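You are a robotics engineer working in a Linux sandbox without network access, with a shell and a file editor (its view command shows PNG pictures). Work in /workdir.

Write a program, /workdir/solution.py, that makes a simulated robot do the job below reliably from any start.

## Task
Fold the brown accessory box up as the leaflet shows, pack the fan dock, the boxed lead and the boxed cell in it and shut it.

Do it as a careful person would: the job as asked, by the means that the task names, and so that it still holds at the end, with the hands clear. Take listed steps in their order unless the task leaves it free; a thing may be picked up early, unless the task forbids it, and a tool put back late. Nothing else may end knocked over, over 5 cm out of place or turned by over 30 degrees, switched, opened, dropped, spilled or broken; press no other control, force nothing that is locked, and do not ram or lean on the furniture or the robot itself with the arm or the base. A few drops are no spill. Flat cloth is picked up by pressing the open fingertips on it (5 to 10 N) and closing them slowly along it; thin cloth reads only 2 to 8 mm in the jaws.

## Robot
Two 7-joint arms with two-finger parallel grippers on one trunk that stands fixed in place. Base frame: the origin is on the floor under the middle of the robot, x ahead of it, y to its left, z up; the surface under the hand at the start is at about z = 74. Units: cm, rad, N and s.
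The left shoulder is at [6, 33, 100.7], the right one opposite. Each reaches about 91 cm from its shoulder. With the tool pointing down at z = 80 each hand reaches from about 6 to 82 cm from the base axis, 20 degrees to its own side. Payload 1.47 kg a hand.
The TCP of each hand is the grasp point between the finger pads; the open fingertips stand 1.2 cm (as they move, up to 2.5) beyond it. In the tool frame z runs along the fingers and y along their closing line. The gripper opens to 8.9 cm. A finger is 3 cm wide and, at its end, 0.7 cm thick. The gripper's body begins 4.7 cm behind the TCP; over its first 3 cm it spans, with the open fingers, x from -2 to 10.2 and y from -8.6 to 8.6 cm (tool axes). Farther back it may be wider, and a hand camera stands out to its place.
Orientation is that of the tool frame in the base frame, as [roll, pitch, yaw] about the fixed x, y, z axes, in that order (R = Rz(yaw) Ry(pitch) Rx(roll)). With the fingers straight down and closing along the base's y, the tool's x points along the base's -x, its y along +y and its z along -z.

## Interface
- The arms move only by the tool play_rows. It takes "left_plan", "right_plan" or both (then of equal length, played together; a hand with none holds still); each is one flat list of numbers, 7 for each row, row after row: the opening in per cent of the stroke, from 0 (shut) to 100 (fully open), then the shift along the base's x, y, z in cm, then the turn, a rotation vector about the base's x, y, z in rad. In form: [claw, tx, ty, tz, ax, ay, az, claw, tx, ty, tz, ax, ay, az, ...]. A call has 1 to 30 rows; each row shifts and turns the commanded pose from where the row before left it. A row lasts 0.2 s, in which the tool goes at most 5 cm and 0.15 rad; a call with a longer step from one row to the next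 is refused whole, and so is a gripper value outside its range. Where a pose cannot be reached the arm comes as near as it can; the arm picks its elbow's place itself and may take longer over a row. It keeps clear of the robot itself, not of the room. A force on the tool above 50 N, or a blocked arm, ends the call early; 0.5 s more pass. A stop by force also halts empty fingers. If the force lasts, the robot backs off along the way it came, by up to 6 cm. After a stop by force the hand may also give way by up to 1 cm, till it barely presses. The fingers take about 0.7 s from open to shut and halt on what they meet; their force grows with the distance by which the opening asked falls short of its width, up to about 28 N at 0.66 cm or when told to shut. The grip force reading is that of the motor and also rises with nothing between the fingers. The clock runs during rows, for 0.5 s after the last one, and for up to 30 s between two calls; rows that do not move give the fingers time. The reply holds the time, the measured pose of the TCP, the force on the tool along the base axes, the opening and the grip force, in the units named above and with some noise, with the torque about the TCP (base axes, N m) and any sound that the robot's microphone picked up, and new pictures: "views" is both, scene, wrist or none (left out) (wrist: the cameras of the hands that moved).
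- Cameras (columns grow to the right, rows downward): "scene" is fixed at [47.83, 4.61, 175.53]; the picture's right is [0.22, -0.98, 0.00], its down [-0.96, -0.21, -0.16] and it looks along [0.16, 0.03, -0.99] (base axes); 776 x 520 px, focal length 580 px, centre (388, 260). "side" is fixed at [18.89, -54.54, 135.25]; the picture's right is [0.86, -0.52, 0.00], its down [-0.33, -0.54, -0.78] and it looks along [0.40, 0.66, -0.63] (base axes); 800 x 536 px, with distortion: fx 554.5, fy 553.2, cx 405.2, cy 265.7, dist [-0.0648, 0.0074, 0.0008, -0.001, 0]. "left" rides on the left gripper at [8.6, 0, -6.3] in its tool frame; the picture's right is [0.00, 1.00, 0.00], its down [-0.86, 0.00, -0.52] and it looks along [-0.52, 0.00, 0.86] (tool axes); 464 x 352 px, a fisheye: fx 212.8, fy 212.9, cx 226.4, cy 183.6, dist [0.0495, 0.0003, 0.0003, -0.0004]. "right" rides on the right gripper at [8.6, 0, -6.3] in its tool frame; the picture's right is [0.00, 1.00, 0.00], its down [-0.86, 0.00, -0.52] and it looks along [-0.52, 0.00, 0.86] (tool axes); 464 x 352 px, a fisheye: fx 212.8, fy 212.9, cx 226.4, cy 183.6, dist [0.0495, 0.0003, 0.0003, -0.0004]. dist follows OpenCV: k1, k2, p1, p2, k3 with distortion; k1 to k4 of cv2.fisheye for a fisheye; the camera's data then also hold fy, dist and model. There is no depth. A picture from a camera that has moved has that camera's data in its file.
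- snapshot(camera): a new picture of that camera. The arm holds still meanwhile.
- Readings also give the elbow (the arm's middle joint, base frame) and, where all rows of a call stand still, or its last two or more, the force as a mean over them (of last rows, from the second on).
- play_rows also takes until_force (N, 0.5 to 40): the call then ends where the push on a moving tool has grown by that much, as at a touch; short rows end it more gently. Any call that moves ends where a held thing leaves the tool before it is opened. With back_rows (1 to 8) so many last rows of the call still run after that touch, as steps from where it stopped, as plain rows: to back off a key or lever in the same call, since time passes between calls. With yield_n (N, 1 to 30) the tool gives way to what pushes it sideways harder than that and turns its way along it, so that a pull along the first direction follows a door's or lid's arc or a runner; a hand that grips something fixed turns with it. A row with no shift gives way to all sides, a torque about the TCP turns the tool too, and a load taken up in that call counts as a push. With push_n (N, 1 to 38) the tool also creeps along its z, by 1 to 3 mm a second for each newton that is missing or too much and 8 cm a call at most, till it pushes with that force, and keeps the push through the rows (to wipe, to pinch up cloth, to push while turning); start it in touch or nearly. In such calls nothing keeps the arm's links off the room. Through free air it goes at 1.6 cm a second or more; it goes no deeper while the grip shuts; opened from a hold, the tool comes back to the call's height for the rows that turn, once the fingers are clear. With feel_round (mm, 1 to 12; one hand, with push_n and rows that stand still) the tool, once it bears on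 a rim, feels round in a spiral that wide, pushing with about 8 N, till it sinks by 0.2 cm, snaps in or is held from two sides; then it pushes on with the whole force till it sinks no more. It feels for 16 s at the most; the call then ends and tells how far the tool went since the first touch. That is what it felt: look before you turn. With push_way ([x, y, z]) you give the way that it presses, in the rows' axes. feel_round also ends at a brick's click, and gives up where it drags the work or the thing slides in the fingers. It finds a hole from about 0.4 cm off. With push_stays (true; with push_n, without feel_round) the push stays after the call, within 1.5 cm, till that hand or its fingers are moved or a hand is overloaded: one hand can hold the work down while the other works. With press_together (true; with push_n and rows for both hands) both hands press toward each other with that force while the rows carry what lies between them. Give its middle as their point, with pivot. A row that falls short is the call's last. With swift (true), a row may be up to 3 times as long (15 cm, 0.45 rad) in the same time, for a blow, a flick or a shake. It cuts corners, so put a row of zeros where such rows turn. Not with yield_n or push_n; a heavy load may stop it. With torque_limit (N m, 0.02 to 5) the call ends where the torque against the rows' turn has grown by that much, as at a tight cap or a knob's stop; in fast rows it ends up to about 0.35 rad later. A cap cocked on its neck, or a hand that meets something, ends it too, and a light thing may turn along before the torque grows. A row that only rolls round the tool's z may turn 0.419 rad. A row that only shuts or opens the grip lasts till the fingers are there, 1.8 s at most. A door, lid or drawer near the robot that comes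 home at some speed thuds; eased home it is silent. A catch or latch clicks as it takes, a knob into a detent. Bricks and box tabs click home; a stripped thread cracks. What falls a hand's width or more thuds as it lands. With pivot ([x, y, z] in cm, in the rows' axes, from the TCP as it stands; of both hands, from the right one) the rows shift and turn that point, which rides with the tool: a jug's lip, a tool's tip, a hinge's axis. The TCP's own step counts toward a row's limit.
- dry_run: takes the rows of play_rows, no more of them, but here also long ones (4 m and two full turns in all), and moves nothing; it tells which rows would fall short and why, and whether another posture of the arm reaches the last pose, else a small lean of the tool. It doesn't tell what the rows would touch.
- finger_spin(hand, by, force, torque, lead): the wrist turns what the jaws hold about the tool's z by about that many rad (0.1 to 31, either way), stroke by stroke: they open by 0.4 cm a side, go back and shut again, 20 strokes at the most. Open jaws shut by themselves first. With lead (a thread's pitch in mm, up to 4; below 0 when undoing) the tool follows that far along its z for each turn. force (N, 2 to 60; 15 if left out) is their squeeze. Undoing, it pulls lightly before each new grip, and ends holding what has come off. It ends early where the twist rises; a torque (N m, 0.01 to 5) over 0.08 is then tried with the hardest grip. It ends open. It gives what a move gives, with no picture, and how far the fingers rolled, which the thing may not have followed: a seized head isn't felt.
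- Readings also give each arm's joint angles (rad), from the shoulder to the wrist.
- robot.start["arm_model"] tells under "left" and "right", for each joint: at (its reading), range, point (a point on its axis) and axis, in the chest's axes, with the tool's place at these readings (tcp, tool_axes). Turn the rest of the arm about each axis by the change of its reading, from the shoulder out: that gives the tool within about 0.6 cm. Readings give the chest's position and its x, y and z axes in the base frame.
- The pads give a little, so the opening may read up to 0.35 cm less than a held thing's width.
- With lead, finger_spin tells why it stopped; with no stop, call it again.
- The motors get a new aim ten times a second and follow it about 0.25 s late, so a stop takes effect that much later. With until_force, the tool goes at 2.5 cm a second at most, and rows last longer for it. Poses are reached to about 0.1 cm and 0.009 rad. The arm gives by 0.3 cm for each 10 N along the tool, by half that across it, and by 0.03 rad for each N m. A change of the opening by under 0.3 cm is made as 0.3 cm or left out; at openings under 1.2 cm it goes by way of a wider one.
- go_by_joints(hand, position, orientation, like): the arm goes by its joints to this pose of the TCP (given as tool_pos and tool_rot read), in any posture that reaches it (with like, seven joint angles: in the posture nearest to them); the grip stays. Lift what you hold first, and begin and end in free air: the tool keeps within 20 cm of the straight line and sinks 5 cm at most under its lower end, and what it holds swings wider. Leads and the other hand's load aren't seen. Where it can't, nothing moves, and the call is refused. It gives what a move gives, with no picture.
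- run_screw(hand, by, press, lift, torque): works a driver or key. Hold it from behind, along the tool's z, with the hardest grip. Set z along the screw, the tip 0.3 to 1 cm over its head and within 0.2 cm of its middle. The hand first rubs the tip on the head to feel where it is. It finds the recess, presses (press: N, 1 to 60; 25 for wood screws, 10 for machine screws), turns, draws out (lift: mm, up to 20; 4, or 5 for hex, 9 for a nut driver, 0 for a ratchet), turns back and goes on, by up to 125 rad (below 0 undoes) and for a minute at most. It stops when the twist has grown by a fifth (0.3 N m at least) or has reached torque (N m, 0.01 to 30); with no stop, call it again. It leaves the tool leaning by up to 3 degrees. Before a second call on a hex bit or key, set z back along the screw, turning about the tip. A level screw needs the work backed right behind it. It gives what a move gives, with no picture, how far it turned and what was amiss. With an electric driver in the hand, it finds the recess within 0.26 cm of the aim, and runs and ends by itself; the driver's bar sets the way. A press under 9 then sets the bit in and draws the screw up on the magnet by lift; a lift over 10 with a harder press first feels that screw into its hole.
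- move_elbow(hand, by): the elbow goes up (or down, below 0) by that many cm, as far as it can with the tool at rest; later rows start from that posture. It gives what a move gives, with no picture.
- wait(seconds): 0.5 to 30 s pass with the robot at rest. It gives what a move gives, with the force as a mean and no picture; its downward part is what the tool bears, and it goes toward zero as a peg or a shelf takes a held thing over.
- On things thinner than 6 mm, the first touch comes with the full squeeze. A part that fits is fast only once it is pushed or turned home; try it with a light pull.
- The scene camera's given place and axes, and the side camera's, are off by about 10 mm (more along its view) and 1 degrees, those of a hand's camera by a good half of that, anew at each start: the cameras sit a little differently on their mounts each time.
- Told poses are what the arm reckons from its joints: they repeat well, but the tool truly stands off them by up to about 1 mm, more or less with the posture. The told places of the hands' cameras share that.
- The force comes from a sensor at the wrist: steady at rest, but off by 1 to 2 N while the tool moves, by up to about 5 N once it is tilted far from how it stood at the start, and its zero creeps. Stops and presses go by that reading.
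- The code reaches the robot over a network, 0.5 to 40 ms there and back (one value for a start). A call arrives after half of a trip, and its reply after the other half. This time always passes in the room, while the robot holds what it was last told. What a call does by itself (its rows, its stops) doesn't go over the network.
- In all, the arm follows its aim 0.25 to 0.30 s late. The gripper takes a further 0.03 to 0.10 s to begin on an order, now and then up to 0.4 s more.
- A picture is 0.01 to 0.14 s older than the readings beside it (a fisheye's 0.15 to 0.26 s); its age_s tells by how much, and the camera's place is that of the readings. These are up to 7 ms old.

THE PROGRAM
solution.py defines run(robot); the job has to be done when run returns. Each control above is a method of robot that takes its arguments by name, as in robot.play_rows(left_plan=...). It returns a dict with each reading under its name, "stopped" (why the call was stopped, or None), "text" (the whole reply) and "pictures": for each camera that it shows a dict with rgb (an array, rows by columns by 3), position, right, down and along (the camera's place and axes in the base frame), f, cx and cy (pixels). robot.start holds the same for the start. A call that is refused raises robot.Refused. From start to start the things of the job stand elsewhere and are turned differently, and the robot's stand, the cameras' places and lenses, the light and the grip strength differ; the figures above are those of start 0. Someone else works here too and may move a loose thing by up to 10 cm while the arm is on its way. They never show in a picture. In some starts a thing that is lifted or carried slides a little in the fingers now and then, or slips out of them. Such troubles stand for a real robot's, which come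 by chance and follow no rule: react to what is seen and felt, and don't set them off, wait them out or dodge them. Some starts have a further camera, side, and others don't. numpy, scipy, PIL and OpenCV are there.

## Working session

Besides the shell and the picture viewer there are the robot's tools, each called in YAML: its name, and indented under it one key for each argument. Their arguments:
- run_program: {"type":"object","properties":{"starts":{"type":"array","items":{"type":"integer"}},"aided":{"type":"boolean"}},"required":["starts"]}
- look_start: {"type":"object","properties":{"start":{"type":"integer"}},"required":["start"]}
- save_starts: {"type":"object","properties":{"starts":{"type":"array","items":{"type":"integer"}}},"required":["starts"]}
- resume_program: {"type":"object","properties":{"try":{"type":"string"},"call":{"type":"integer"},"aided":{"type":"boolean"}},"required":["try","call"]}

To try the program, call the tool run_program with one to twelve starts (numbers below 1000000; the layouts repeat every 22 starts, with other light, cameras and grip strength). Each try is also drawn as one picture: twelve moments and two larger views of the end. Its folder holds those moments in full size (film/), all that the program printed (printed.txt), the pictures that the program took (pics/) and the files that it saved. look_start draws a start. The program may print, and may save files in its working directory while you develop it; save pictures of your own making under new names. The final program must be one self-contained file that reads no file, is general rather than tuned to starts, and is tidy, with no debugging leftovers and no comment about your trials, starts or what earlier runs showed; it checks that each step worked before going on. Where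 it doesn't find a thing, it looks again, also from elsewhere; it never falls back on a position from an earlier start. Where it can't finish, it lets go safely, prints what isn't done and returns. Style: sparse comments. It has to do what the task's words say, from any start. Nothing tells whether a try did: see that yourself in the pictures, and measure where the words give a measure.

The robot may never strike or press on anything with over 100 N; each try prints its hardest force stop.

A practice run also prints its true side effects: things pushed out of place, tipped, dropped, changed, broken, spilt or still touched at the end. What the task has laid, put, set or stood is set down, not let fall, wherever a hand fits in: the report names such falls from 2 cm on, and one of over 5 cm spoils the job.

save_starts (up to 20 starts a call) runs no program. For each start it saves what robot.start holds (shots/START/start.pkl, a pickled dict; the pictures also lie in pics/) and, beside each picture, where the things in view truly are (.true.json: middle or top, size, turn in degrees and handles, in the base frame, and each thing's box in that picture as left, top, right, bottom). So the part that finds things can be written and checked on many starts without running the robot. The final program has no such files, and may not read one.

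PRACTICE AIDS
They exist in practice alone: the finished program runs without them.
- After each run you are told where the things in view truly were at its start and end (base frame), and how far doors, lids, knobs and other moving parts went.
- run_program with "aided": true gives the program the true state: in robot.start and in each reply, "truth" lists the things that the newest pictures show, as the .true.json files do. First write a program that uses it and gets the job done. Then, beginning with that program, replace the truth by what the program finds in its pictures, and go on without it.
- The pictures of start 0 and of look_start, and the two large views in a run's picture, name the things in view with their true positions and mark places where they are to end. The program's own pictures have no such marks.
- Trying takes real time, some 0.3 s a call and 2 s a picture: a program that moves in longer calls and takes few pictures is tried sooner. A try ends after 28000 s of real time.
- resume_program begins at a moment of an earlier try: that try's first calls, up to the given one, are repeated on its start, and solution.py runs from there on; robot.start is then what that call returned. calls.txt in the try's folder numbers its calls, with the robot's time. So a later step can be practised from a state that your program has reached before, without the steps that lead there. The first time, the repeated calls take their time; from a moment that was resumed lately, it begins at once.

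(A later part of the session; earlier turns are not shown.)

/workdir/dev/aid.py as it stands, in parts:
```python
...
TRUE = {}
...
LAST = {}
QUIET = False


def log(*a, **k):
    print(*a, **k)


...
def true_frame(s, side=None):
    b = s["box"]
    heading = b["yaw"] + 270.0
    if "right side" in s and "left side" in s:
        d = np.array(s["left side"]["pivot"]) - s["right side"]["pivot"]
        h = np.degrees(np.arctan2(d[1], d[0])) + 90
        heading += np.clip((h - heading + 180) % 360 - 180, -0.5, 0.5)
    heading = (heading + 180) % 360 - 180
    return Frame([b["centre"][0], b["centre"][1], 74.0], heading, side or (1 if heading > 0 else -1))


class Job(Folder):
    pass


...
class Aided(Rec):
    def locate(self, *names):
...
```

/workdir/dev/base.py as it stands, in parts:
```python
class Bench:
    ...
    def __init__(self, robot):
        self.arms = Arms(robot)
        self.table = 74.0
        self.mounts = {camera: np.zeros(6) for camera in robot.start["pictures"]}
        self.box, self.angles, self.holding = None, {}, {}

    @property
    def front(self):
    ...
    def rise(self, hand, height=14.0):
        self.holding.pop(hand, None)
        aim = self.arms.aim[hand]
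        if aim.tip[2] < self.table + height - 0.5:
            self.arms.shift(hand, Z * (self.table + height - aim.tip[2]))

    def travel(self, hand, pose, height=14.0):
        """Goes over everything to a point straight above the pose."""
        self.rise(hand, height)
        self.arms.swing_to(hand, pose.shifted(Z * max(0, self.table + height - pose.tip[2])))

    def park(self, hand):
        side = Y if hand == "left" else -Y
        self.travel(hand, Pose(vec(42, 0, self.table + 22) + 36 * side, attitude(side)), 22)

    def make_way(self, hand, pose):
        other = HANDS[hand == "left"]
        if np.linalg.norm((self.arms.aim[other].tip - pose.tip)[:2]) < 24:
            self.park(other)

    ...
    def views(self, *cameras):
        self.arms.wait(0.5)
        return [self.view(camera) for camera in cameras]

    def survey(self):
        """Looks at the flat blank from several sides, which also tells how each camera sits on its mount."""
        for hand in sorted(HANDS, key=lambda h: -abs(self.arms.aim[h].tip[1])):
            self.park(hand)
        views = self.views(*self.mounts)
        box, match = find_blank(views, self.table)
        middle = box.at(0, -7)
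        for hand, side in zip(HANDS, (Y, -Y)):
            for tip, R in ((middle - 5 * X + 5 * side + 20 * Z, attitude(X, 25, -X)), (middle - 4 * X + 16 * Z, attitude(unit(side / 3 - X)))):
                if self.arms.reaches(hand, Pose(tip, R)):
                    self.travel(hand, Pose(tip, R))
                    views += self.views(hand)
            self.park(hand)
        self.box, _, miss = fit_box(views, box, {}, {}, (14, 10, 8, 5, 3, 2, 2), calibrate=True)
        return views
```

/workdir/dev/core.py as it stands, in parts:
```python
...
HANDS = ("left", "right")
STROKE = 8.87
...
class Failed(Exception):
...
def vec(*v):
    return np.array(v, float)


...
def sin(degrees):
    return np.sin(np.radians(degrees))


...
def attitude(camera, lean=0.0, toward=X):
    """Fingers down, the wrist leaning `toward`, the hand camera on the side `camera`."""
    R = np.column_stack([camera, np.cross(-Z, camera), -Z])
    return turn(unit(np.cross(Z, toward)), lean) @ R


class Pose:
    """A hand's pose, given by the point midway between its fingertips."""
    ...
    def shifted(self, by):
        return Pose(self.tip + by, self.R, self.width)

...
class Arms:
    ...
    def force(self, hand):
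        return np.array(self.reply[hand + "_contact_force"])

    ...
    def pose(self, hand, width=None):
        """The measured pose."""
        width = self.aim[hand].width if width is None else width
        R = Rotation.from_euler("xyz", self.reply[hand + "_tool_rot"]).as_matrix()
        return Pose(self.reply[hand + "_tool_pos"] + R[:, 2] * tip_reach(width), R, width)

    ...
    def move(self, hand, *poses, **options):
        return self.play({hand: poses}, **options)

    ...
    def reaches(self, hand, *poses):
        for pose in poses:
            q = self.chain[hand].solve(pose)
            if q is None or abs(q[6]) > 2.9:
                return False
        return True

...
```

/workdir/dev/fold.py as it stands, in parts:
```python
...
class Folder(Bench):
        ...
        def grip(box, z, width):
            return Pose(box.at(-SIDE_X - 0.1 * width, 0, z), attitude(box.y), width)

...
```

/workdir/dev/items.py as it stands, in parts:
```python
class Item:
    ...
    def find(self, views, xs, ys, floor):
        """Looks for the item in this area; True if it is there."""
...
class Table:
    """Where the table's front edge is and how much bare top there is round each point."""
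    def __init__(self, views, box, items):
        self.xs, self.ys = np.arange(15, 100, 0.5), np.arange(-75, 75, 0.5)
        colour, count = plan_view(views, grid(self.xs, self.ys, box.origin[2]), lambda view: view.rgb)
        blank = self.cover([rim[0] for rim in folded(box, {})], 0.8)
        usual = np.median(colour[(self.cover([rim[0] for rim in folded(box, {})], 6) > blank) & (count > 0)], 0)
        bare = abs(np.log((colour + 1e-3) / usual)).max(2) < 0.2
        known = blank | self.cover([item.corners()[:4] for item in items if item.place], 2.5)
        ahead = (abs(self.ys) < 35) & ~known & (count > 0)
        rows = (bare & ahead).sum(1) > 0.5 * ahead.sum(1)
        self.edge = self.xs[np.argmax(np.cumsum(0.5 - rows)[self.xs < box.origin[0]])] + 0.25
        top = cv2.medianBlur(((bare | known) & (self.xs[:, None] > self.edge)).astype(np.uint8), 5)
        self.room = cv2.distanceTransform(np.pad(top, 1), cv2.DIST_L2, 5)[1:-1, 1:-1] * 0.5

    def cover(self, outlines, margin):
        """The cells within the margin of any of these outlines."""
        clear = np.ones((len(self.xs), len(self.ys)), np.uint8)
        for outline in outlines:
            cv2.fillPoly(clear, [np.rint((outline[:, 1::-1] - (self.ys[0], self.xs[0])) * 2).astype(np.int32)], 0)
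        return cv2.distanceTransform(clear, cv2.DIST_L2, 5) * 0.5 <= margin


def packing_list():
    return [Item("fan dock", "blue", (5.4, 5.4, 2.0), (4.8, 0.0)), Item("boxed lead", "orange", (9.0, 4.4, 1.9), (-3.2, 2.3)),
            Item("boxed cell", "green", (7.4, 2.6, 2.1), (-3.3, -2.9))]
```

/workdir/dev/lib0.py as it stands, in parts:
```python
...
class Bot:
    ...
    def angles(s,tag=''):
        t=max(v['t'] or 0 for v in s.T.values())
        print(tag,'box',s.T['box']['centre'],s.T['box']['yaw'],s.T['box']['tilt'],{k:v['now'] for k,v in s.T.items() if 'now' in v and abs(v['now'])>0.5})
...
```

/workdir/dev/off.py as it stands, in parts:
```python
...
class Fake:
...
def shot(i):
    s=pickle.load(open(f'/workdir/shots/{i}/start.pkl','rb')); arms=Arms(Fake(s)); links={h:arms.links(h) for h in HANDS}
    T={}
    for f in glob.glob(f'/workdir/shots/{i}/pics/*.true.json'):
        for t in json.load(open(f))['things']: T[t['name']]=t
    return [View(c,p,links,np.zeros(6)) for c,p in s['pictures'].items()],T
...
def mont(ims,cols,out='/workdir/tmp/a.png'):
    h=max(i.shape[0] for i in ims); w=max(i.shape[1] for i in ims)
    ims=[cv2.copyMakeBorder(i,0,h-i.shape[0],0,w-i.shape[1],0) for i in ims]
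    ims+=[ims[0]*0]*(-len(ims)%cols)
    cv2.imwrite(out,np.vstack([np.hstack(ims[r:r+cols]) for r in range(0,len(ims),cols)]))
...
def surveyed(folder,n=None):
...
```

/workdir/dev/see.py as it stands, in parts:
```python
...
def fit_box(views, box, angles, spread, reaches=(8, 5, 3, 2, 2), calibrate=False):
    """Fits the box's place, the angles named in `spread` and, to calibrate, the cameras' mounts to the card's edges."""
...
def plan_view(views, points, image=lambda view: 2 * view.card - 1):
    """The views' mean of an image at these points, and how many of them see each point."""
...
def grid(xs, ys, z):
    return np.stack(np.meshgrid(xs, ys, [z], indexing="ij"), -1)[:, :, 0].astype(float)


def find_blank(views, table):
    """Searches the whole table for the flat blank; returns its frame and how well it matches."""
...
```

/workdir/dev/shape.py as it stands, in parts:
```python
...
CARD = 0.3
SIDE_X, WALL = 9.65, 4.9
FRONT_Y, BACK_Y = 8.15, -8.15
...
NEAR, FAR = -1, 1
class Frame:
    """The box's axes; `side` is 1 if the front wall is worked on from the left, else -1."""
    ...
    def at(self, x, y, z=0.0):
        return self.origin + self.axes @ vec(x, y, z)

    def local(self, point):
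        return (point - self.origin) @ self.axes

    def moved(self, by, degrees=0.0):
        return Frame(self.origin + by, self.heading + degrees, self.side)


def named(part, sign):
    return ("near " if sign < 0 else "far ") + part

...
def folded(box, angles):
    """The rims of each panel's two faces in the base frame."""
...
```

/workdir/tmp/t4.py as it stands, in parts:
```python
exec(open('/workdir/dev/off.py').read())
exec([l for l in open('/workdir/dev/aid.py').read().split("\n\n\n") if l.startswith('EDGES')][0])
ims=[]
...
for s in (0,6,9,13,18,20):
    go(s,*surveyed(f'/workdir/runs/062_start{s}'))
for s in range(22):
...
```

View /workdir/tmp/a.png

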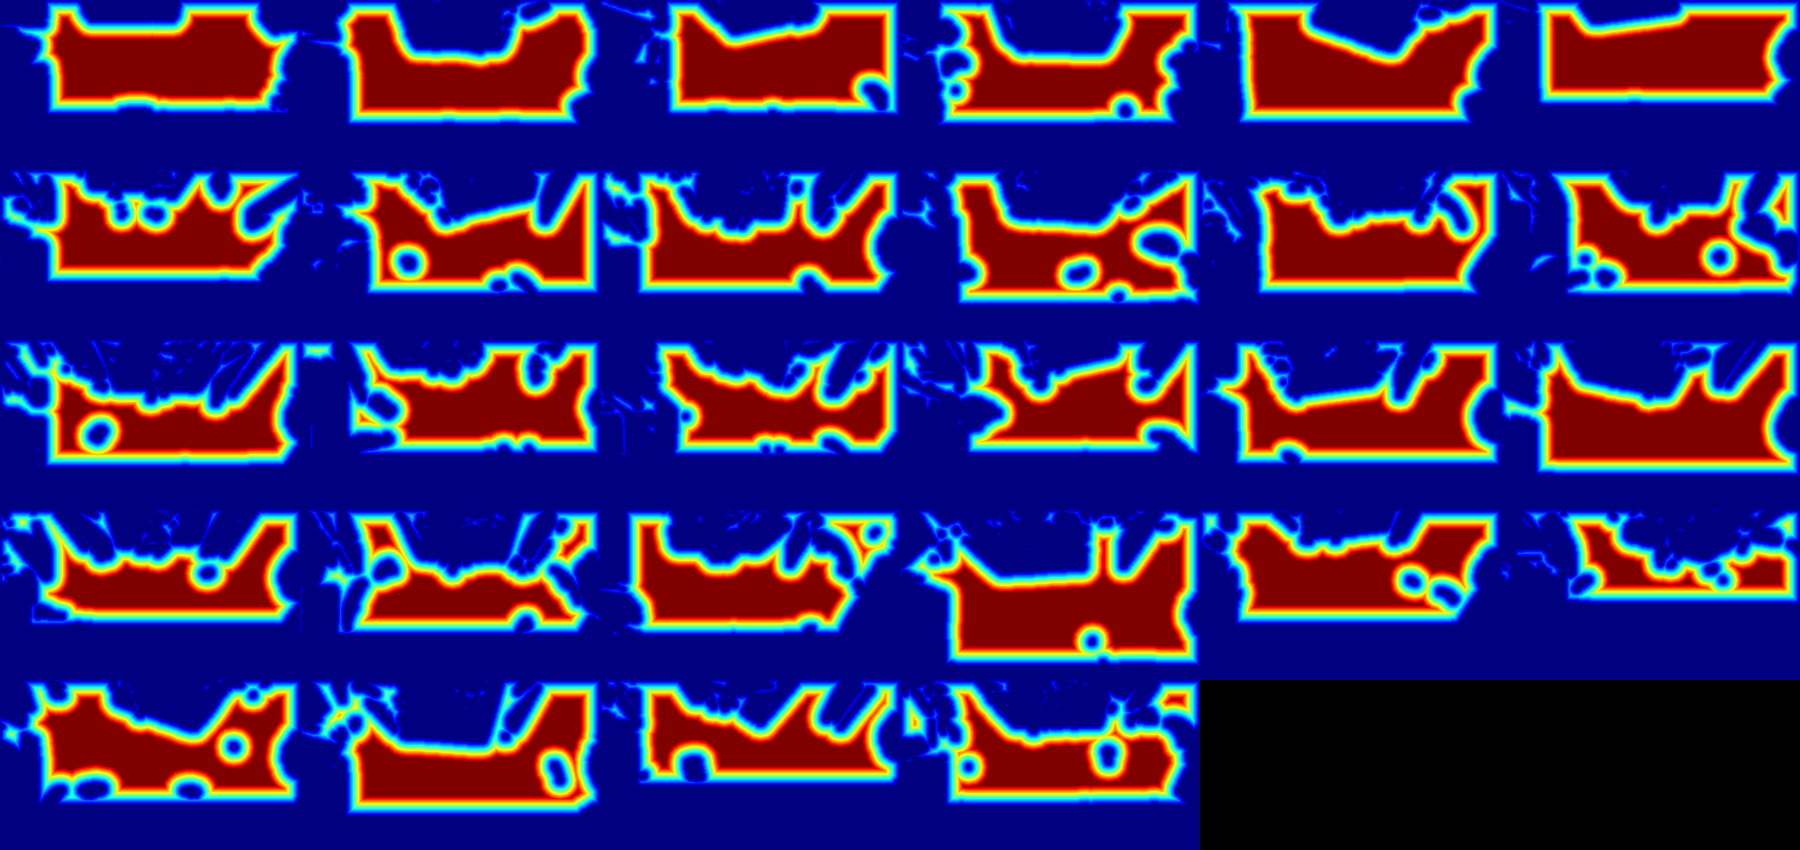

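```bash
cd /workdir; cat > dev/pack.py <<'E'


LOW, HIGH = 2.8, 6.0
Carry = namedtuple("Carry", "hand width lean stops")


def rectangle(frame, x0, x1, y0, y1):
    return np.array([frame.at(x0, y0), frame.at(x1, y0), frame.at(x1, y1), frame.at(x0, y1)])


def raised(place, height):
    return place.moved(Z * height)


def grasp(place, lean, width):
    """The jaws round an item at this place, with the camera toward the place's y."""
    return Pose(place.at(0, 0, 0.4 + 1.5 * sin(lean)), attitude(place.y, lean, -place.y), width)


class Packer(Folder):
    def crowding(self, item, place, width):
        """How far the open fingers would reach into the other items."""
        fingers = [place.at(s * (width / 2 + 1.7), t)[:2] for s in (-1, 1) for t in (-1.5, 0, 1.5)]
        others = [other.corners()[:4, :2].astype(np.float32) for other in self.items if other is not item and other.place]
        return max([0] + [cv2.pointPolygonTest(outline, tuple(p), True) + 0.5 for outline in others for p in fingers])

    def plan(self, item, routes, leans=(0,), lengthwise=False):
        """The best hand, grip and route for an item that are within reach throughout, or None."""
        options = []
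        for quarter in range(4):
            start, width = item.place.moved(0, 90 * quarter), item.size[1 - quarter % 2]
            if width > item.size[1] and not (lengthwise and width < 7.8):
                continue
            for stops in routes(start):
                stops = [start, *stops]
                way = np.vstack([np.linspace(a.origin, b.origin, 5) for a, b in zip(stops, stops[1:])])
                cost = 0.1 * np.linalg.norm(np.diff(way, axis=0), axis=1).sum() + 0.02 * abs(stops[-1].turn_from(start))
                cost += 20 * self.crowding(item, start, width) + 3 * (width - item.size[1]) + 10 * (self.top.room_at(way).min() < 1)
                cost += sum(10 for stop in stops if self.top.stands_at(stop.at(0, 10)))
                options += [(cost + 0.2 * lean + 0.05 * abs(start.origin[1] - y), Carry(hand, width, lean, stops))
                            for lean in leans for hand, y in zip(HANDS, (33, -33))]
        for _, carry in sorted(options, key=lambda option: option[0]):
            start, turned = carry.stops[0], carry.stops[-1].turn_from(carry.stops[0])
            places = [*carry.stops, raised(start, 12), *[start.moved(0, a) for a in np.linspace(0, turned, int(abs(turned) / 15))]]
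            if self.arms.reaches(carry.hand, *[grasp(place, carry.lean, carry.width) for place in places]):
                return carry

    def ways_in(self, box, item, start):
        """Routes to the item's berth: low over the table, round the lid, then over a wall."""
        x, y, _ = box.local(start.origin)
        for s in (NEAR, FAR):
            if abs(x) < SIDE_X and abs(y) < FRONT_Y:
                stops = [(x, y, HIGH)]
            elif y > -9:
                k = min(1, 1 / max(abs(x) / 15.5, y / 14))
                stops = [(x, y, LOW), (k * x, k * y, LOW), (k * x, k * y, HIGH)]
            else:
                detour = [(x, min(y, -38), LOW), (15.5 * s, min(y, -38), LOW)] if s * x < 15.5 else []
                stops = [(x, y, LOW), *detour, (15.5 * s, -16, LOW), (15.5 * s, -11, HIGH)]
            heading = box.heading - 90 * s * box.side
            stops += [(*item.berth, HIGH), (*item.berth, CARD)]
            yield [raised(start, stops[0][2]), *[Frame(box.at(*stop), heading, 1) for stop in stops]]

    def look_for(self, item, views, near=None):
        if near is None:
            return item.find(views, np.arange(self.top.edge, 100, 0.4), np.arange(-75, 70, 0.4), self.table)
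        floor = self.table + CARD * (abs(self.box.local(near)[:2]) < 8).all()
        return item.find(views, *[np.arange(c - 13, c + 13, 0.3) for c in near[:2]], floor)

    def hunt(self, item):
        """Looks for an item all over the table, from above and then from other places."""
        for hand in HANDS:
            self.park(hand)
        if self.look_for(item, self.views(*self.mounts)):
            return
        for hand, y in (("left", 8), ("left", 42), ("right", -15), ("right", -48)):
            self.travel(hand, Pose(vec(self.top.edge + 14, y, self.table + 26), attitude(X, 20, -X)), 22)
            found = self.look_for(item, self.views(hand))
            self.park(hand)
            if found:
                return
        raise Failed("the %s is not to be seen" % item.name)

    def hover(self, hand, pose):
        """Comes to a pose from the robot's side, clear of what stands at the back of the table."""
        self.make_way(hand, pose)
        if np.linalg.norm(self.arms.aim[hand].tip - pose.tip) > 4 or np.trace(self.arms.aim[hand].R.T @ pose.R) < 2.8:
            self.travel(hand, pose.shifted(-X * max(0, pose.tip[0] - self.top.edge - 25)), 20)
            self.arms.move(hand, pose.shifted(Z * (self.arms.aim[hand].tip[2] - pose.tip[2])), until_force=None)
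        self.arms.move(hand, pose)

    def holds(self, carry):
        return abs(self.arms.width(carry.hand) - carry.width + 0.1) < 0.45

    def pick(self, item, planner):
        """Finds the item from above and takes it; returns how to carry it, or None."""
        arms = self.arms
        carry = planner()
        if not carry:
            return None
        seen = item.place
        self.hover(carry.hand, grasp(raised(carry.stops[0], 11), carry.lean, min(STROKE, carry.width + 2)))
        if not self.look_for(item, self.views(carry.hand), seen.origin):
            self.hunt(item)
            return None
        hand, lean, before = carry.hand, carry.lean, carry.stops[0]
        carry = planner()
        log("   seen %s %.2f" % (item.name, item.score), item.place.origin - TRUE[item.name]["centre"], carry and (carry.hand, carry.width, carry.lean))
        if not carry or carry.hand != hand or np.linalg.norm(item.place.origin - seen.origin) > 3 or abs(carry.stops[0].turn_from(before)) > 25:
            return None
        start, gap = carry.stops[0], 1.0 if self.crowding(item, carry.stops[0], carry.width) else 2.0
        jaws = min(STROKE, carry.width + gap)
        arms.move(hand, grasp(raised(start, 6), carry.lean, jaws))
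        if arms.move(hand, grasp(start, carry.lean, jaws), until_force=8):
            arms.move(hand, *[grasp(start, carry.lean, carry.width - 0.8)] * 3)
            log("   grip", arms.width(hand), arms.force(hand))
            if self.holds(carry):
                return carry
        self.let_go(hand, jaws)

    def let_go(self, hand, width):
        self.arms.grip(hand, min(STROKE, width))
        self.rise(hand, 12)

    def bring(self, item, carry, stops):
        """Carries the item through these places; False if it is lost or meets something."""
        poses = [grasp(stop, carry.lean, carry.width - 0.8) for stop in stops]
        arrived = self.arms.move(carry.hand, *poses, step=2.0, swing=0.1, carrying=True) and self.holds(carry)
        tip = self.arms.pose(carry.hand).tip
        item.place = Frame((*tip[:2], self.table), item.place.heading + stops[-1].turn_from(carry.stops[0]), 1)
        return arrived

    def set_down(self, carry, place):
        """Lowers what the hand holds until it stands on something; returns how far above the place that was."""
        hand, goal = carry.hand, grasp(place, carry.lean, carry.width - 0.8)
        if self.arms.move(hand, goal.shifted(0.8 * Z), until_force=6, carrying=True):
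            self.arms.move(hand, goal.shifted(-0.35 * Z), step=0.15, until_force=4, carrying=True)
        log("   down", self.arms.pose(hand).tip - goal.tip, self.arms.force(hand), self.arms.width(hand))
        return (self.arms.pose(hand).tip - goal.tip)[2]

    def put_aside(self, item, busy):
        """Moves an item to a bare spot outside the busy part of the table, from which it can be packed."""
        top, radius = self.top, np.hypot(*item.size[:2]) / 2
        others = [other.corners()[:4] for other in self.items if other is not item and not other.packed]
        free = (top.room > radius + 1) & ~top.cover(busy, radius + 1) & ~top.cover(others, radius + 3)
        spots = grid(top.xs, top.ys, self.table)[::3, ::3][free[::3, ::3]]
        spots = spots[np.hypot(spots[:, 0] - 6, abs(spots[:, 1]) - 33) < 66]
        cost = 0.2 * np.linalg.norm(spots - item.place.origin, axis=1) - np.minimum(top.room_at(spots), 11)
        lift = LOW if max(self.angles.values(), default=0) < 10 else HIGH

        def planner():
            for spot in spots[np.argsort(cost)[:60:6]]:
                def routes(start):
                    goal = Frame(spot, start.heading, 1)
                    return [[raised(start, lift), raised(goal, lift), goal]]
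                if carry := self.plan(item, routes, (0, 15, 25, 35, 45), lengthwise=True):
                    return carry
            raise Failed("the %s cannot be reached" % item.name)

        if carry := self.pick(item, planner):
            if self.bring(item, carry, carry.stops[1:-1]) or self.holds(carry):
                self.set_down(carry, raised(item.place, 0).moved(0, carry.stops[0].turn_from(item.place)))
            self.let_go(carry.hand, carry.width + 1.5)
            if not self.look_for(item, self.views(carry.hand), item.place.origin):
                self.hunt(item)

    def busy(self, work):
        """Where the blank and the fingers will go while it is brought to the work place and folded there."""
        box = self.box
        outlines = [rectangle(work, -18.5, 18.5, -27, 15), rectangle(work, -5, 5, -43, 30), rectangle(work, -10.5, 10.5, -34, 20),
                    rectangle(box, -18.5, 0, -2, 6)]
        for k in np.linspace(0, 1, 8):
            outlines += [rim[0] for rim in folded(box.moved(k * (work.origin - box.origin), k * work.turn_from(box)), {})]
        return outlines

    def make_room(self, work):
        """Sets aside the items that are in the way or out of easy reach."""
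        for _ in range(10):
            busy = self.busy(work)
            awkward = [item for item in self.items if (self.top.cover(busy, 0) & self.top.cover([item.corners()[:4]], 1)).any()
                       or not self.plan(item, lambda start: self.ways_in(work, item, start))]
            if not awkward:
                return
            self.put_aside(awkward[0], busy)
        raise Failed("the table could not be cleared for folding")

    def in_berth(self, item):
        corners = self.box.local(item.corners()[:4])
        return (abs(corners[:, 0]) < 8.5).all() and (abs(corners[:, 1]) < 6.8).all() and np.linalg.norm(corners.mean(0)[:2] - item.berth) < 1.0

    def pack(self, item):
        for _ in range(8):
            self.locate()
            if self.in_berth(item):
                item.packed = True
                return

            def planner():
                return self.plan(item, lambda start: self.ways_in(self.box, item, start))

            if not planner():
                self.put_aside(item, self.busy(self.box))
            elif carry := self.pick(item, planner):
                self.make_way(carry.hand, grasp(carry.stops[-1], 0, 0))
                if self.bring(item, carry, carry.stops[1:-1]):
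                    self.locate()
                    berth = Frame(self.box.at(*item.berth, CARD), self.box.heading + round(carry.stops[-1].turn_from(self.box) / 90) * 90, 1)
                    if self.bring(item, carry, [raised(berth, HIGH - CARD)]):
                        self.set_down(carry, berth)
                elif self.holds(carry):
                    self.set_down(carry, Frame(item.place.origin, carry.stops[-1].heading, 1))
                self.let_go(carry.hand, carry.width + 0.8)
                if not self.look_for(item, self.views(carry.hand), item.place.origin):
                    self.hunt(item)
                log("   put %.2f" % item.score, self.box.local(item.place.origin), self.box.local(vec(*TRUE[item.name]["centre"])))
        raise Failed("the %s is not packed" % item.name)
E
python3 - <<'E'
s=open('/workdir/dev/shape.py').read()
s=s.replace('''        return Frame(self.origin + by, self.heading + degrees, self.side)
''','''        return Frame(self.origin + by, self.heading + degrees, self.side)

    def turn_from(self, other):
        return (self.heading - other.heading + 180) % 360 - 180
''')
open('/workdir/dev/shape.py','w').write(s)
s=open('/workdir/dev/items.py').read()
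s=s.replace('''    def cover(self, outlines, margin):''','''    def room_at(self, points):
        i, j = np.clip(np.rint((points[..., :2] - (self.xs[0], self.ys[0])) * 2).astype(int), 0, np.subtract(self.room.shape, 1)).T
        return self.room[i, j]

    def stands_at(self, point):
        """Whether something other than bare table lies well behind the table's edge at this point."""
        return point[0] > self.edge + 20 and self.room_at(point) == 0

    def cover(self, outlines, margin):''')
open('/workdir/dev/items.py','w').write(s)
s=open('/workdir/dev/pack.py').read()
s=s.replace(", until_force=None)",")")
open('/workdir/dev/pack.py','w').write(s)
s=open('/workdir/dev/base.py').read()
s=s.replace('''        self.mounts = {camera: np.zeros(6) for camera in robot.start["pictures"]}
        self.box, self.angles, self.holding = None, {}, {}
''','''        self.mounts = {camera: np.zeros(6) for camera in robot.start["pictures"]}
        self.items, self.top = packing_list(), None
        self.box, self.angles, self.holding = None, {}, {}
''')
s=s.replace('''        return views
''','''        self.table = self.box.origin[2]
        for item in self.items:
            item.find(views, np.arange(25, 100, 0.4), np.arange(-75, 70, 0.4), self.table)
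        self.top = Table(views, self.box, self.items)
''')
open('/workdir/dev/base.py','w').write(s)
s=open('/workdir/dev/aid.py').read()
s=s.replace("class Job(Folder):","class Job(Packer):")
s=s.replace("74.0], heading","TABLE[0]], heading").replace("QUIET = False","QUIET = False\nTABLE = [74.0]")
open('/workdir/dev/aid.py','w').write(s)
E
cat > tmp/t5.py <<'E'
exec(open('/workdir/dev/off.py').read())
for f in ('base','fold','pack'): exec(compile(open('/workdir/dev/%s.py'%f).read(),f,'exec'))
exec([l for l in open('/workdir/dev/aid.py').read().split("\n\n\n") if l.startswith('EDGES')][0])
ims=[]
for s in range(22):
    V,T=shot(s); box,_=find_blank(V,74.); box=fit_box(V,box,{}, {}, (14, 10, 8, 5, 3, 2, 2), calibrate=True)[0]
    j=Packer(Fake(pickle.load(open(f'/workdir/shots/{s}/start.pkl','rb')))); j.box=box
    for it in j.items: it.place=Frame((*T[it.name]['centre'][:2],74),T[it.name]['yaw'],1)
    j.top=Table(V,box,j.items); edge=j.top.edge
    work=Frame([max(48,edge+17) if edge<=37 else max(52,edge+11),6*box.side,74],90*box.side,box.side)
    im=cv2.cvtColor(np.clip(j.top.room*20,0,120).astype(np.uint8),cv2.COLOR_GRAY2BGR); im[j.top.cover(j.busy(work),0)]+=np.uint8([60,0,0])
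    for it in j.items: im[j.top.cover([it.corners()[:4]],0)]=(0,0,255)
    out=[]; t0=time.time()
    def pick(item,planner):
        c=planner(); item.place=item.place.moved(c.stops[-1].origin-item.place.origin); out.append((item.name[-4:],c.hand[0],c.width,c.lean,c.stops[-1].origin[:2].tolist()))
    j.pick=pick
    try: j.make_room(work)
    except Failed as e: out.append(str(e))
    for it in j.items:
        im[j.top.cover([it.corners()[:4]],0)]=(0,255,0)
        c=j.plan(it,lambda st:j.ways_in(work,it,st))
        if c: cv2.polylines(im,[np.rint((np.array([p.origin[1::-1] for p in c.stops])-(-75,15))*2).astype(np.int32)],False,(0,255,255) if c.hand=='left' else (255,0,255))
    print(s,'edge %.0f'%edge,out,'%.1fs'%(time.time()-t0)); ims.append(im[::-1,::-1].copy())
mont(ims,6)
E
python3 tmp/t5.py
```

```text
0 edge 43 [('dock', 'l', 5.4, 0, [64.5, 31.5]), ('lead', 'l', 4.4, 0, [69.0, 42.0]), ('cell', 'r', 7.4, 25, [70.5, -27.0])] 0.8s
1 edge 37 [('dock', 'l', 5.4, 0, [70.5, 33.0]), ('lead', 'r', 4.4, 25, [61.5, -43.5])] 0.4s
2 edge 37 [('dock', 'l', 5.4, 15, [70.5, 40.5]), ('cell', 'r', 2.6, 0, [49.5, -42.0]), ('cell', 'r', 2.6, 0, [49.5, -42.0]), ('cell', 'r', 2.6, 0, [49.5, -42.0]), ('cell', 'r', 2.6, 0, [49.5, -42.0]), ('cell', 'r', 2.6, 0, [49.5, -42.0]), ('cell', 'r', 2.6, 0, [49.5, -42.0]), ('cell', 'r', 2.6, 0, [49.5, -42.0]), ('cell', 'r', 2.6, 0, [49.5, -42.0]), ('cell', 'r', 2.6, 0, [49.5, -42.0]), 'the table could not be cleared for folding'] 0.9s
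3 edge 32 [('cell', 'r', 2.6, 0, [60.0, -33.0]), ('cell', 'r', 2.6, 0, [60.0, -33.0]), ('cell', 'r', 2.6, 0, [60.0, -33.0]), ('cell', 'r', 2.6, 0, [60.0, -33.0]), ('cell', 'r', 2.6, 0, [60.0, -33.0]), ('cell', 'r', 2.6, 0, [60.0, -33.0]), ('cell', 'r', 2.6, 0, [60.0, -33.0]), ('cell', 'r', 2.6, 0, [60.0, -33.0]), ('cell', 'r', 2.6, 0, [60.0, -33.0]), ('cell', 'r', 2.6, 0, [60.0, -33.0]), 'the table could not be cleared for folding'] 0.5s
4 edge 37 [('dock', 'l', 5.4, 0, [45.0, 39.0]), ('cell', 'r', 2.6, 0, [60.0, -42.0]), ('cell', 'r', 2.6, 0, [60.0, -42.0]), ('cell', 'r', 2.6, 0, [60.0, -42.0]), ('cell', 'r', 2.6, 0, [60.0, -42.0]), ('cell', 'r', 2.6, 0, [60.0, -42.0]), ('cell', 'r', 2.6, 0, [60.0, -42.0]), ('cell', 'r', 2.6, 0, [60.0, -42.0]), ('cell', 'r', 2.6, 0, [60.0, -42.0]), ('cell', 'r', 2.6, 0, [60.0, -42.0]), 'the table could not be cleared for folding'] 0.5s
5 edge 36 [('dock', 'l', 5.4, 0, [70.5, 27.0]), ('lead', 'l', 4.4, 45, [49.5, -43.5]), ('cell', 'r', 2.6, 0, [51.0, -55.5])] 1.9s
6 edge 36 [('lead', 'l', 4.4, 0, [46.5, 42.0])] 0.3s
7 edge 42 [] 0.1s
8 edge 42 [('dock', 'l', 5.4, 0, [70.5, 28.5]), 'the boxed lead cannot be reached'] 3.0s
9 edge 42 [('dock', 'r', 5.4, 45, [67.5, -39.0]), 'the boxed lead cannot be reached'] 3.9s
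10 edge 37 [('dock', 'l', 5.4, 0, [61.5, 40.5]), ('cell', 'r', 2.6, 0, [54.0, -42.0])] 0.2s
11 edge 32 [('lead', 'l', 4.4, 0, [43.5, 42.0])] 0.2s
12 edge 42 [] 0.2s
13 edge 37 [] 0.1s
14 edge 37 [('lead', 'l', 4.4, 0, [58.5, 43.5]), ('cell', 'r', 2.6, 0, [55.5, -42.0]), ('cell', 'r', 2.6, 0, [55.5, -42.0]), ('cell', 'r', 2.6, 0, [55.5, -42.0]), ('cell', 'r', 2.6, 0, [55.5, -42.0]), ('cell', 'r', 2.6, 0, [55.5, -42.0]), ('cell', 'r', 2.6, 0, [55.5, -42.0]), ('cell', 'r', 2.6, 0, [55.5, -42.0]), ('cell', 'r', 2.6, 0, [55.5, -42.0]), ('cell', 'r', 2.6, 0, [55.5, -42.0]), 'the table could not be cleared for folding'] 0.4s
15 edge 22 [] 0.2s
16 edge 42 [('lead', 'l', 4.4, 15, [54.0, 43.5]), ('cell', 'r', 7.4, 25, [70.5, -42.0])] 0.6s
17 edge 53 [('dock', 'r', 5.4, 35, [64.5, -52.5]), ('dock', 'r', 5.4, 0, [64.5, -52.5]), ('dock', 'r', 5.4, 0, [64.5, -52.5]), ('dock', 'r', 5.4, 0, [64.5, -52.5]), ('dock', 'r', 5.4, 0, [64.5, -52.5]), ('dock', 'r', 5.4, 0, [64.5, -52.5]), ('dock', 'r', 5.4, 0, [64.5, -52.5]), ('dock', 'r', 5.4, 0, [64.5, -52.5]), ('dock', 'r', 5.4, 0, [64.5, -52.5]), ('dock', 'r', 5.4, 0, [64.5, -52.5]), 'the table could not be cleared for folding'] 4.1s
18 edge 37 [('lead', 'l', 4.4, 0, [63.0, 37.5])] 0.1s
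19 edge 32 [] 0.2s
20 edge 47 [('lead', 'l', 4.4, 0, [60.0, 43.5]), ('cell', 'r', 2.6, 0, [64.5, -42.0]), ('cell', 'r', 2.6, 0, [64.5, -42.0]), ('cell', 'r', 2.6, 0, [64.5, -42.0]), ('cell', 'r', 2.6, 0, [64.5, -42.0]), ('cell', 'r', 2.6, 0, [64.5, -42.0]), ('cell', 'r', 2.6, 0, [64.5, -42.0]), ('cell', 'r', 2.6, 0, [64.5, -42.0]), ('cell', 'r', 2.6, 0, [64.5, -42.0]), ('cell', 'r', 2.6, 0, [64.5, -42.0]), 'the table could not be cleared for folding'] 1.5s
21 edge 37 [('lead', 'l', 4.4, 0, [46.5, 42.0]), ('cell', 'r', 2.6, 0, [57.0, -42.0])] 0.4s
```

View /workdir/tmp/a.png

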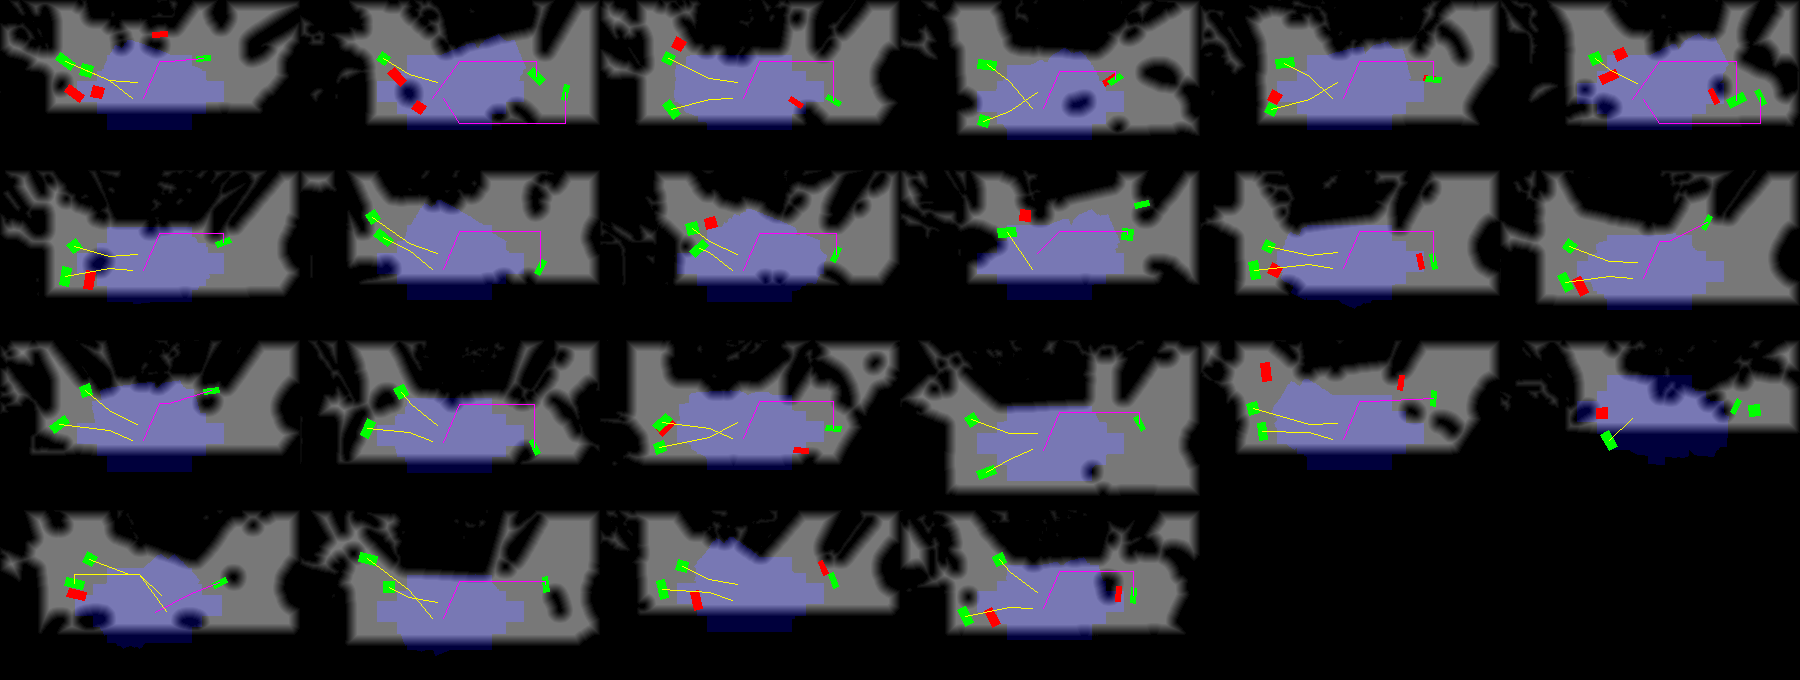

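```bash
cd /workdir; python3 - <<'E'
s=open('/workdir/dev/pack.py').read()
a=s.index("    def plan(self"); b=s.index("    def look_for(")
s=s[:a]+'''    def plan(self, item, routes, leans=(0,), lengthwise=False):
        """The best hand, grip and route for an item that are within reach throughout, or None."""
        options = []
        for quarter in range(4):
            start, width = item.place.moved(0, 90 * quarter), item.size[1 - quarter % 2]
            if width > item.size[1] and not (lengthwise and width < 7.8):
                continue
            for stops in routes(start):
                stops = [start, *stops]
                way = [place for a, b in zip(stops, stops[1:]) for place in between(a, b)]
                cost = 0.5 * len(way) + 20 * self.crowding(item, start, width) + 3 * (width - item.size[1])
                cost += sum(3 * (self.top.room_at(place.origin) < 1) + 5 * self.top.stands_at(place.at(0, 10)) for place in way)
                options += [(cost + 0.2 * lean + 0.05 * abs(start.origin[1] - y), Carry(hand, width, lean, stops), [raised(start, 12), *way])
                            for lean in leans for hand, y in zip(HANDS, (33, -33))]
        for _, carry, way in sorted(options, key=lambda option: option[0]):
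            if self.arms.reaches(carry.hand, *[grasp(place, carry.lean, carry.width) for place in way]):
                return carry

    def ways_in(self, box, item, start):
        """Routes to the item's berth: low over the table, round the lid, then over a wall."""
        x, y, _ = box.local(start.origin)
        for s, skew in ((s, skew) for s in (NEAR, FAR) for skew in ((0, 25, -25) if y < -9 else (0,))):
            heading = box.heading - 90 * s * box.side
            if abs(x) < SIDE_X and abs(y) < FRONT_Y:
                stops = [(x, y, HIGH, start.heading)]
            elif y >= -9:
                k = min(1, 1 / max(abs(x) / 15.5, y / 14))
                stops = [(x, y, LOW, start.heading), (k * x, k * y, LOW, heading), (k * x, k * y, HIGH, heading)]
            else:
                stops = [(x, y, LOW, start.heading), (x, min(y, -38), LOW, start.heading)]
                stops += [(15.5 * s, along, z, heading + skew) for along, z in ((-38, LOW), (-16, LOW), (-11, HIGH))]
            stops += [(*item.berth, HIGH, heading), (*item.berth, CARD, heading)]
            yield [Frame(box.at(*stop[:3]), stop[3], 1) for stop in stops]

'''+s[b:]
s=s.replace('''def grasp(place''','''def between(a, b):
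    way, spin = b.origin - a.origin, b.turn_from(a)
    return [a.moved(k * way, k * spin) for k in np.linspace(0, 1, 2 + int(np.linalg.norm(way) / 8 + abs(spin) / 15))]


def grasp(place''')
a=s.index("        free = (top.room"); b=s.index("        if carry := self.pick(item, planner):")
s=s[:a]+'''        free = (top.room > radius) & ~top.cover(busy, radius + 1) & ~top.cover(others, radius + 2.3)
        spots = grid(top.xs, top.ys, self.table)[::2, ::2][free[::2, ::2]]
        spots = spots[np.hypot(spots[:, 0] - 6, abs(spots[:, 1]) - 33) < 68]
        spots = spots[np.argsort(0.2 * np.linalg.norm(spots - item.place.origin, axis=1) - np.minimum(top.room_at(spots), 10))]
        lift = LOW if max(self.angles.values(), default=0) < 10 else HIGH

        def planner():
            left = spots
            while len(left):
                def routes(start):
                    goals = [Frame(left[0], start.heading + spin, 1) for spin in (0, 45, -45)]
                    return [[raised(start, lift), raised(goal, lift), goal] for goal in goals]

                if carry := self.plan(item, routes, (0, 15, 25, 35, 45), lengthwise=True):
                    return carry
                left = left[np.linalg.norm(left - left[0], axis=1) > 8]
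            raise Failed("the %s cannot be set aside" % item.name)

'''+s[b:]
s=s.replace("self.top.cover([item.corners()[:4]], 1)","self.top.cover([item.corners()[:4]], 0)")
s=s.replace('''        for k in np.linspace(0, 1, 8):
            outlines += [rim[0] for rim in folded(box.moved(k * (work.origin - box.origin), k * work.turn_from(box)), {})]
''','''        for k in np.linspace(0, 1, 12):
            place = box.moved(k * (work.origin - box.origin), k * work.turn_from(box))
            outlines += [rectangle(place, -15.5, 15.5, -14.5, 14.5), rectangle(place, -10.3, 10.3, -33.4, 19.7), rectangle(place, -14, 14, -28.5, 0)]
''')
s=s.replace('''    def make_room(self, work):''','''    def work_place(self):
        """Square to the table: wholly on it if that leaves the far side in reach, else with the near wing over its edge."""
        edge, side = self.top.edge, self.box.side
        return Frame((max(48, edge + 17) if edge < 38.5 else np.clip(edge + 11, 51, 55.5), 6 * side, self.table), 90 * side, side)

    def make_room(self, work):''')
open('/workdir/dev/pack.py','w').write(s)
s=open('/workdir/tmp/t5.py').read()
s=s.replace("work=Frame([max(48,edge+17) if edge<=37 else max(52,edge+11),6*box.side,74],90*box.side,box.side)","work=j.work_place()")
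s=s.replace("item.place.moved(c.stops[-1].origin-item.place.origin)","item.place.moved(c.stops[-1].origin-item.place.origin,c.stops[-1].turn_from(c.stops[0]))").replace("print(s,'edge %.0f'%edge,out,","print(s,'edge %.0f'%edge,out[:4],out[4:][-1:],")
open('/workdir/tmp/t5.py','w').write(s)
s=open('/workdir/dev/items.py').read()
old=s[s.index("        ahead = (abs(self.ys)"):s.index("        top = cv2.medianBlur")]
s=s.replace(old,'''        ahead = (abs(self.ys) < 35) & ~blank & (count > 0)
        change = np.ma.median(np.ma.array(strange[:-2] - strange[2:], mask=~(ahead[:-2] & ahead[2:])), 1).filled(0)
        rows = np.ma.median(np.ma.array(strange, mask=~ahead), 1).filled(1)[2:]
        self.edge = self.xs[1 + np.argmax((change * (rows < 0.25))[self.xs[2:] < box.origin[0]])]
''').replace("bare = abs(np.log((colour + 1e-3) / usual)).max(2) < 0.2","strange = abs(np.log((colour + 1e-3) / usual)).max(2)").replace("((bare | known) &","(((strange < 0.2) | known) &")
open('/workdir/dev/items.py','w').write(s)
E
python3 tmp/t5.py
```

```text
0 edge 42 [('dock', 'l', 5.4, 0, [64.0, 31.0]), ('lead', 'l', 4.4, 0, [68.0, 41.0]), ('cell', 'r', 7.4, 25, [73.0, -26.0])] [] 2.2s
1 edge 36 [('dock', 'l', 5.4, 0, [72.0, 26.0]), ('lead', 'l', 4.4, 0, [65.0, 34.0])] [] 0.3s
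2 edge 36 [('dock', 'l', 5.4, 15, [73.0, 40.0]), ('lead', 'l', 4.4, 0, [47.0, 45.0]), ('cell', 'r', 2.6, 0, [64.0, -33.0])] [] 0.9s
3 edge 32 [('cell', 'r', 2.6, 0, [62.0, -32.0])] [] 0.2s
4 edge 36 [('dock', 'l', 5.4, 0, [44.0, 38.0])] [] 0.3s
5 edge 36 [('dock', 'l', 5.4, 0, [73.0, 26.0]), ('lead', 'l', 4.4, 0, [65.0, 34.0]), ('cell', 'r', 2.6, 0, [47.0, -42.0])] [] 0.4s
6 edge 36 [('lead', 'l', 4.4, 0, [46.0, 42.0])] [] 0.3s
7 edge 42 [] [] 0.2s
8 edge 42 [('dock', 'l', 5.4, 0, [73.0, 26.0]), ('lead', 'l', 4.4, 0, [73.0, 37.0])] [] 0.3s
9 edge 42 [('dock', 'l', 5.4, 15, [73.0, 32.0]), 'the boxed lead cannot be set aside'] [] 9.5s
10 edge 36 [('dock', 'l', 5.4, 0, [59.0, 41.0]), ('cell', 'r', 2.6, 0, [54.0, -42.0])] [] 0.5s
11 edge 32 [('lead', 'l', 4.4, 0, [42.0, 42.0])] [] 0.3s
12 edge 42 [] [] 0.2s
13 edge 37 [('dock', 'l', 5.4, 0, [73.0, 40.0])] [] 0.6s
14 edge 36 [('cell', 'r', 2.6, 0, [53.0, -42.0])] [] 0.2s
15 edge 22 [] [] 0.4s
16 edge 42 [('lead', 'l', 4.4, 15, [55.0, 46.0]), ('cell', 'r', 2.6, 15, [73.0, -26.0])] [] 1.7s
17 edge 36 [('dock', 'l', 5.4, 0, [73.0, 26.0]), ('lead', 'r', 4.4, 0, [49.0, -46.0]), ('cell', 'r', 2.6, 0, [67.0, -47.0])] [] 0.8s
18 edge 37 [('lead', 'l', 4.4, 0, [60.0, 43.0])] [] 0.3s
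19 edge 32 [] [] 0.5s
20 edge 46 [('lead', 'l', 4.4, 0, [57.0, 43.0])] [] 0.2s
21 edge 37 [('lead', 'l', 4.4, 0, [47.0, 42.0]), ('cell', 'r', 2.6, 0, [58.0, -42.0])] [] 0.5s
```

```bash
cd /workdir; cat > tmp/t6.py <<'E'
exec(open('/workdir/dev/off.py').read())
for f in ('base','fold','pack'): exec(compile(open('/workdir/dev/%s.py'%f).read(),f,'exec'))
ims=[]
V,T=shot(15); box,_=find_blank(V,74.); box=fit_box(V,box,{}, {}, (14, 10, 8, 5, 3, 2, 2), calibrate=True)[0]
P=grid(np.arange(100,15,-.25),np.arange(75,-75,-.25),box.origin[2])
for vs in (V[:1],V): ims.append(np.clip(plan_view(vs,P,lambda v:v.rgb)[0]*110,0,255).astype(np.uint8)[:,:,::-1].copy())
for s in (9,0):
    V,box,T=surveyed(f'/workdir/runs/062_start{s}')
    j=Packer(Fake(pickle.load(open(f'/workdir/shots/{s}/start.pkl','rb')))); j.box=box
    for it in j.items: it.find(V,np.arange(25,100,.4),np.arange(-70,65,.4),74.)
    j.top=Table(V,box,j.items); work=j.work_place()
    im=cv2.cvtColor(np.clip(j.top.room*20,0,120).astype(np.uint8),cv2.COLOR_GRAY2BGR); im[j.top.cover(j.busy(work),0)]+=np.uint8([60,0,0])
    for it in j.items: im[j.top.cover([it.corners()[:4]],0)]=(0,0,255)
    out=[]
    def pick(item,planner):
        c=planner(); item.place=item.place.moved(c.stops[-1].origin-item.place.origin,c.stops[-1].turn_from(c.stops[0])); out.append((item.name[-4:],c.hand[0],c.width,c.lean,c.stops[-1].origin[:2].tolist()))
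    j.pick=pick
    try: j.make_room(work)
    except Failed as e: out.append(str(e))
    for it in j.items:
        im[j.top.cover([it.corners()[:4]],0)]=(0,255,0)
        c=j.plan(it,lambda st:j.ways_in(work,it,st))
        if c: cv2.polylines(im,[np.rint((np.array([p.origin[1::-1] for p in c.stops])-(-75,15))*2).astype(np.int32)],False,(0,255,255) if c.hand=='left' else (255,0,255))
    print(s,j.top.edge,out); ims.append(cv2.resize(im[::-1,::-1],None,fx=2,fy=2))
mont(ims,2)
E
python3 tmp/t6.py
```

```text
9 41.5 [('dock', 'l', 5.4, 15, [73.0, 32.0]), 'the boxed lead cannot be set aside']
0 42.0 [('dock', 'l', 5.4, 0, [63.0, 31.0]), ('lead', 'l', 4.4, 0, [59.0, 42.0]), ('cell', 'r', 7.4, 25, [73.0, -26.0])]
```

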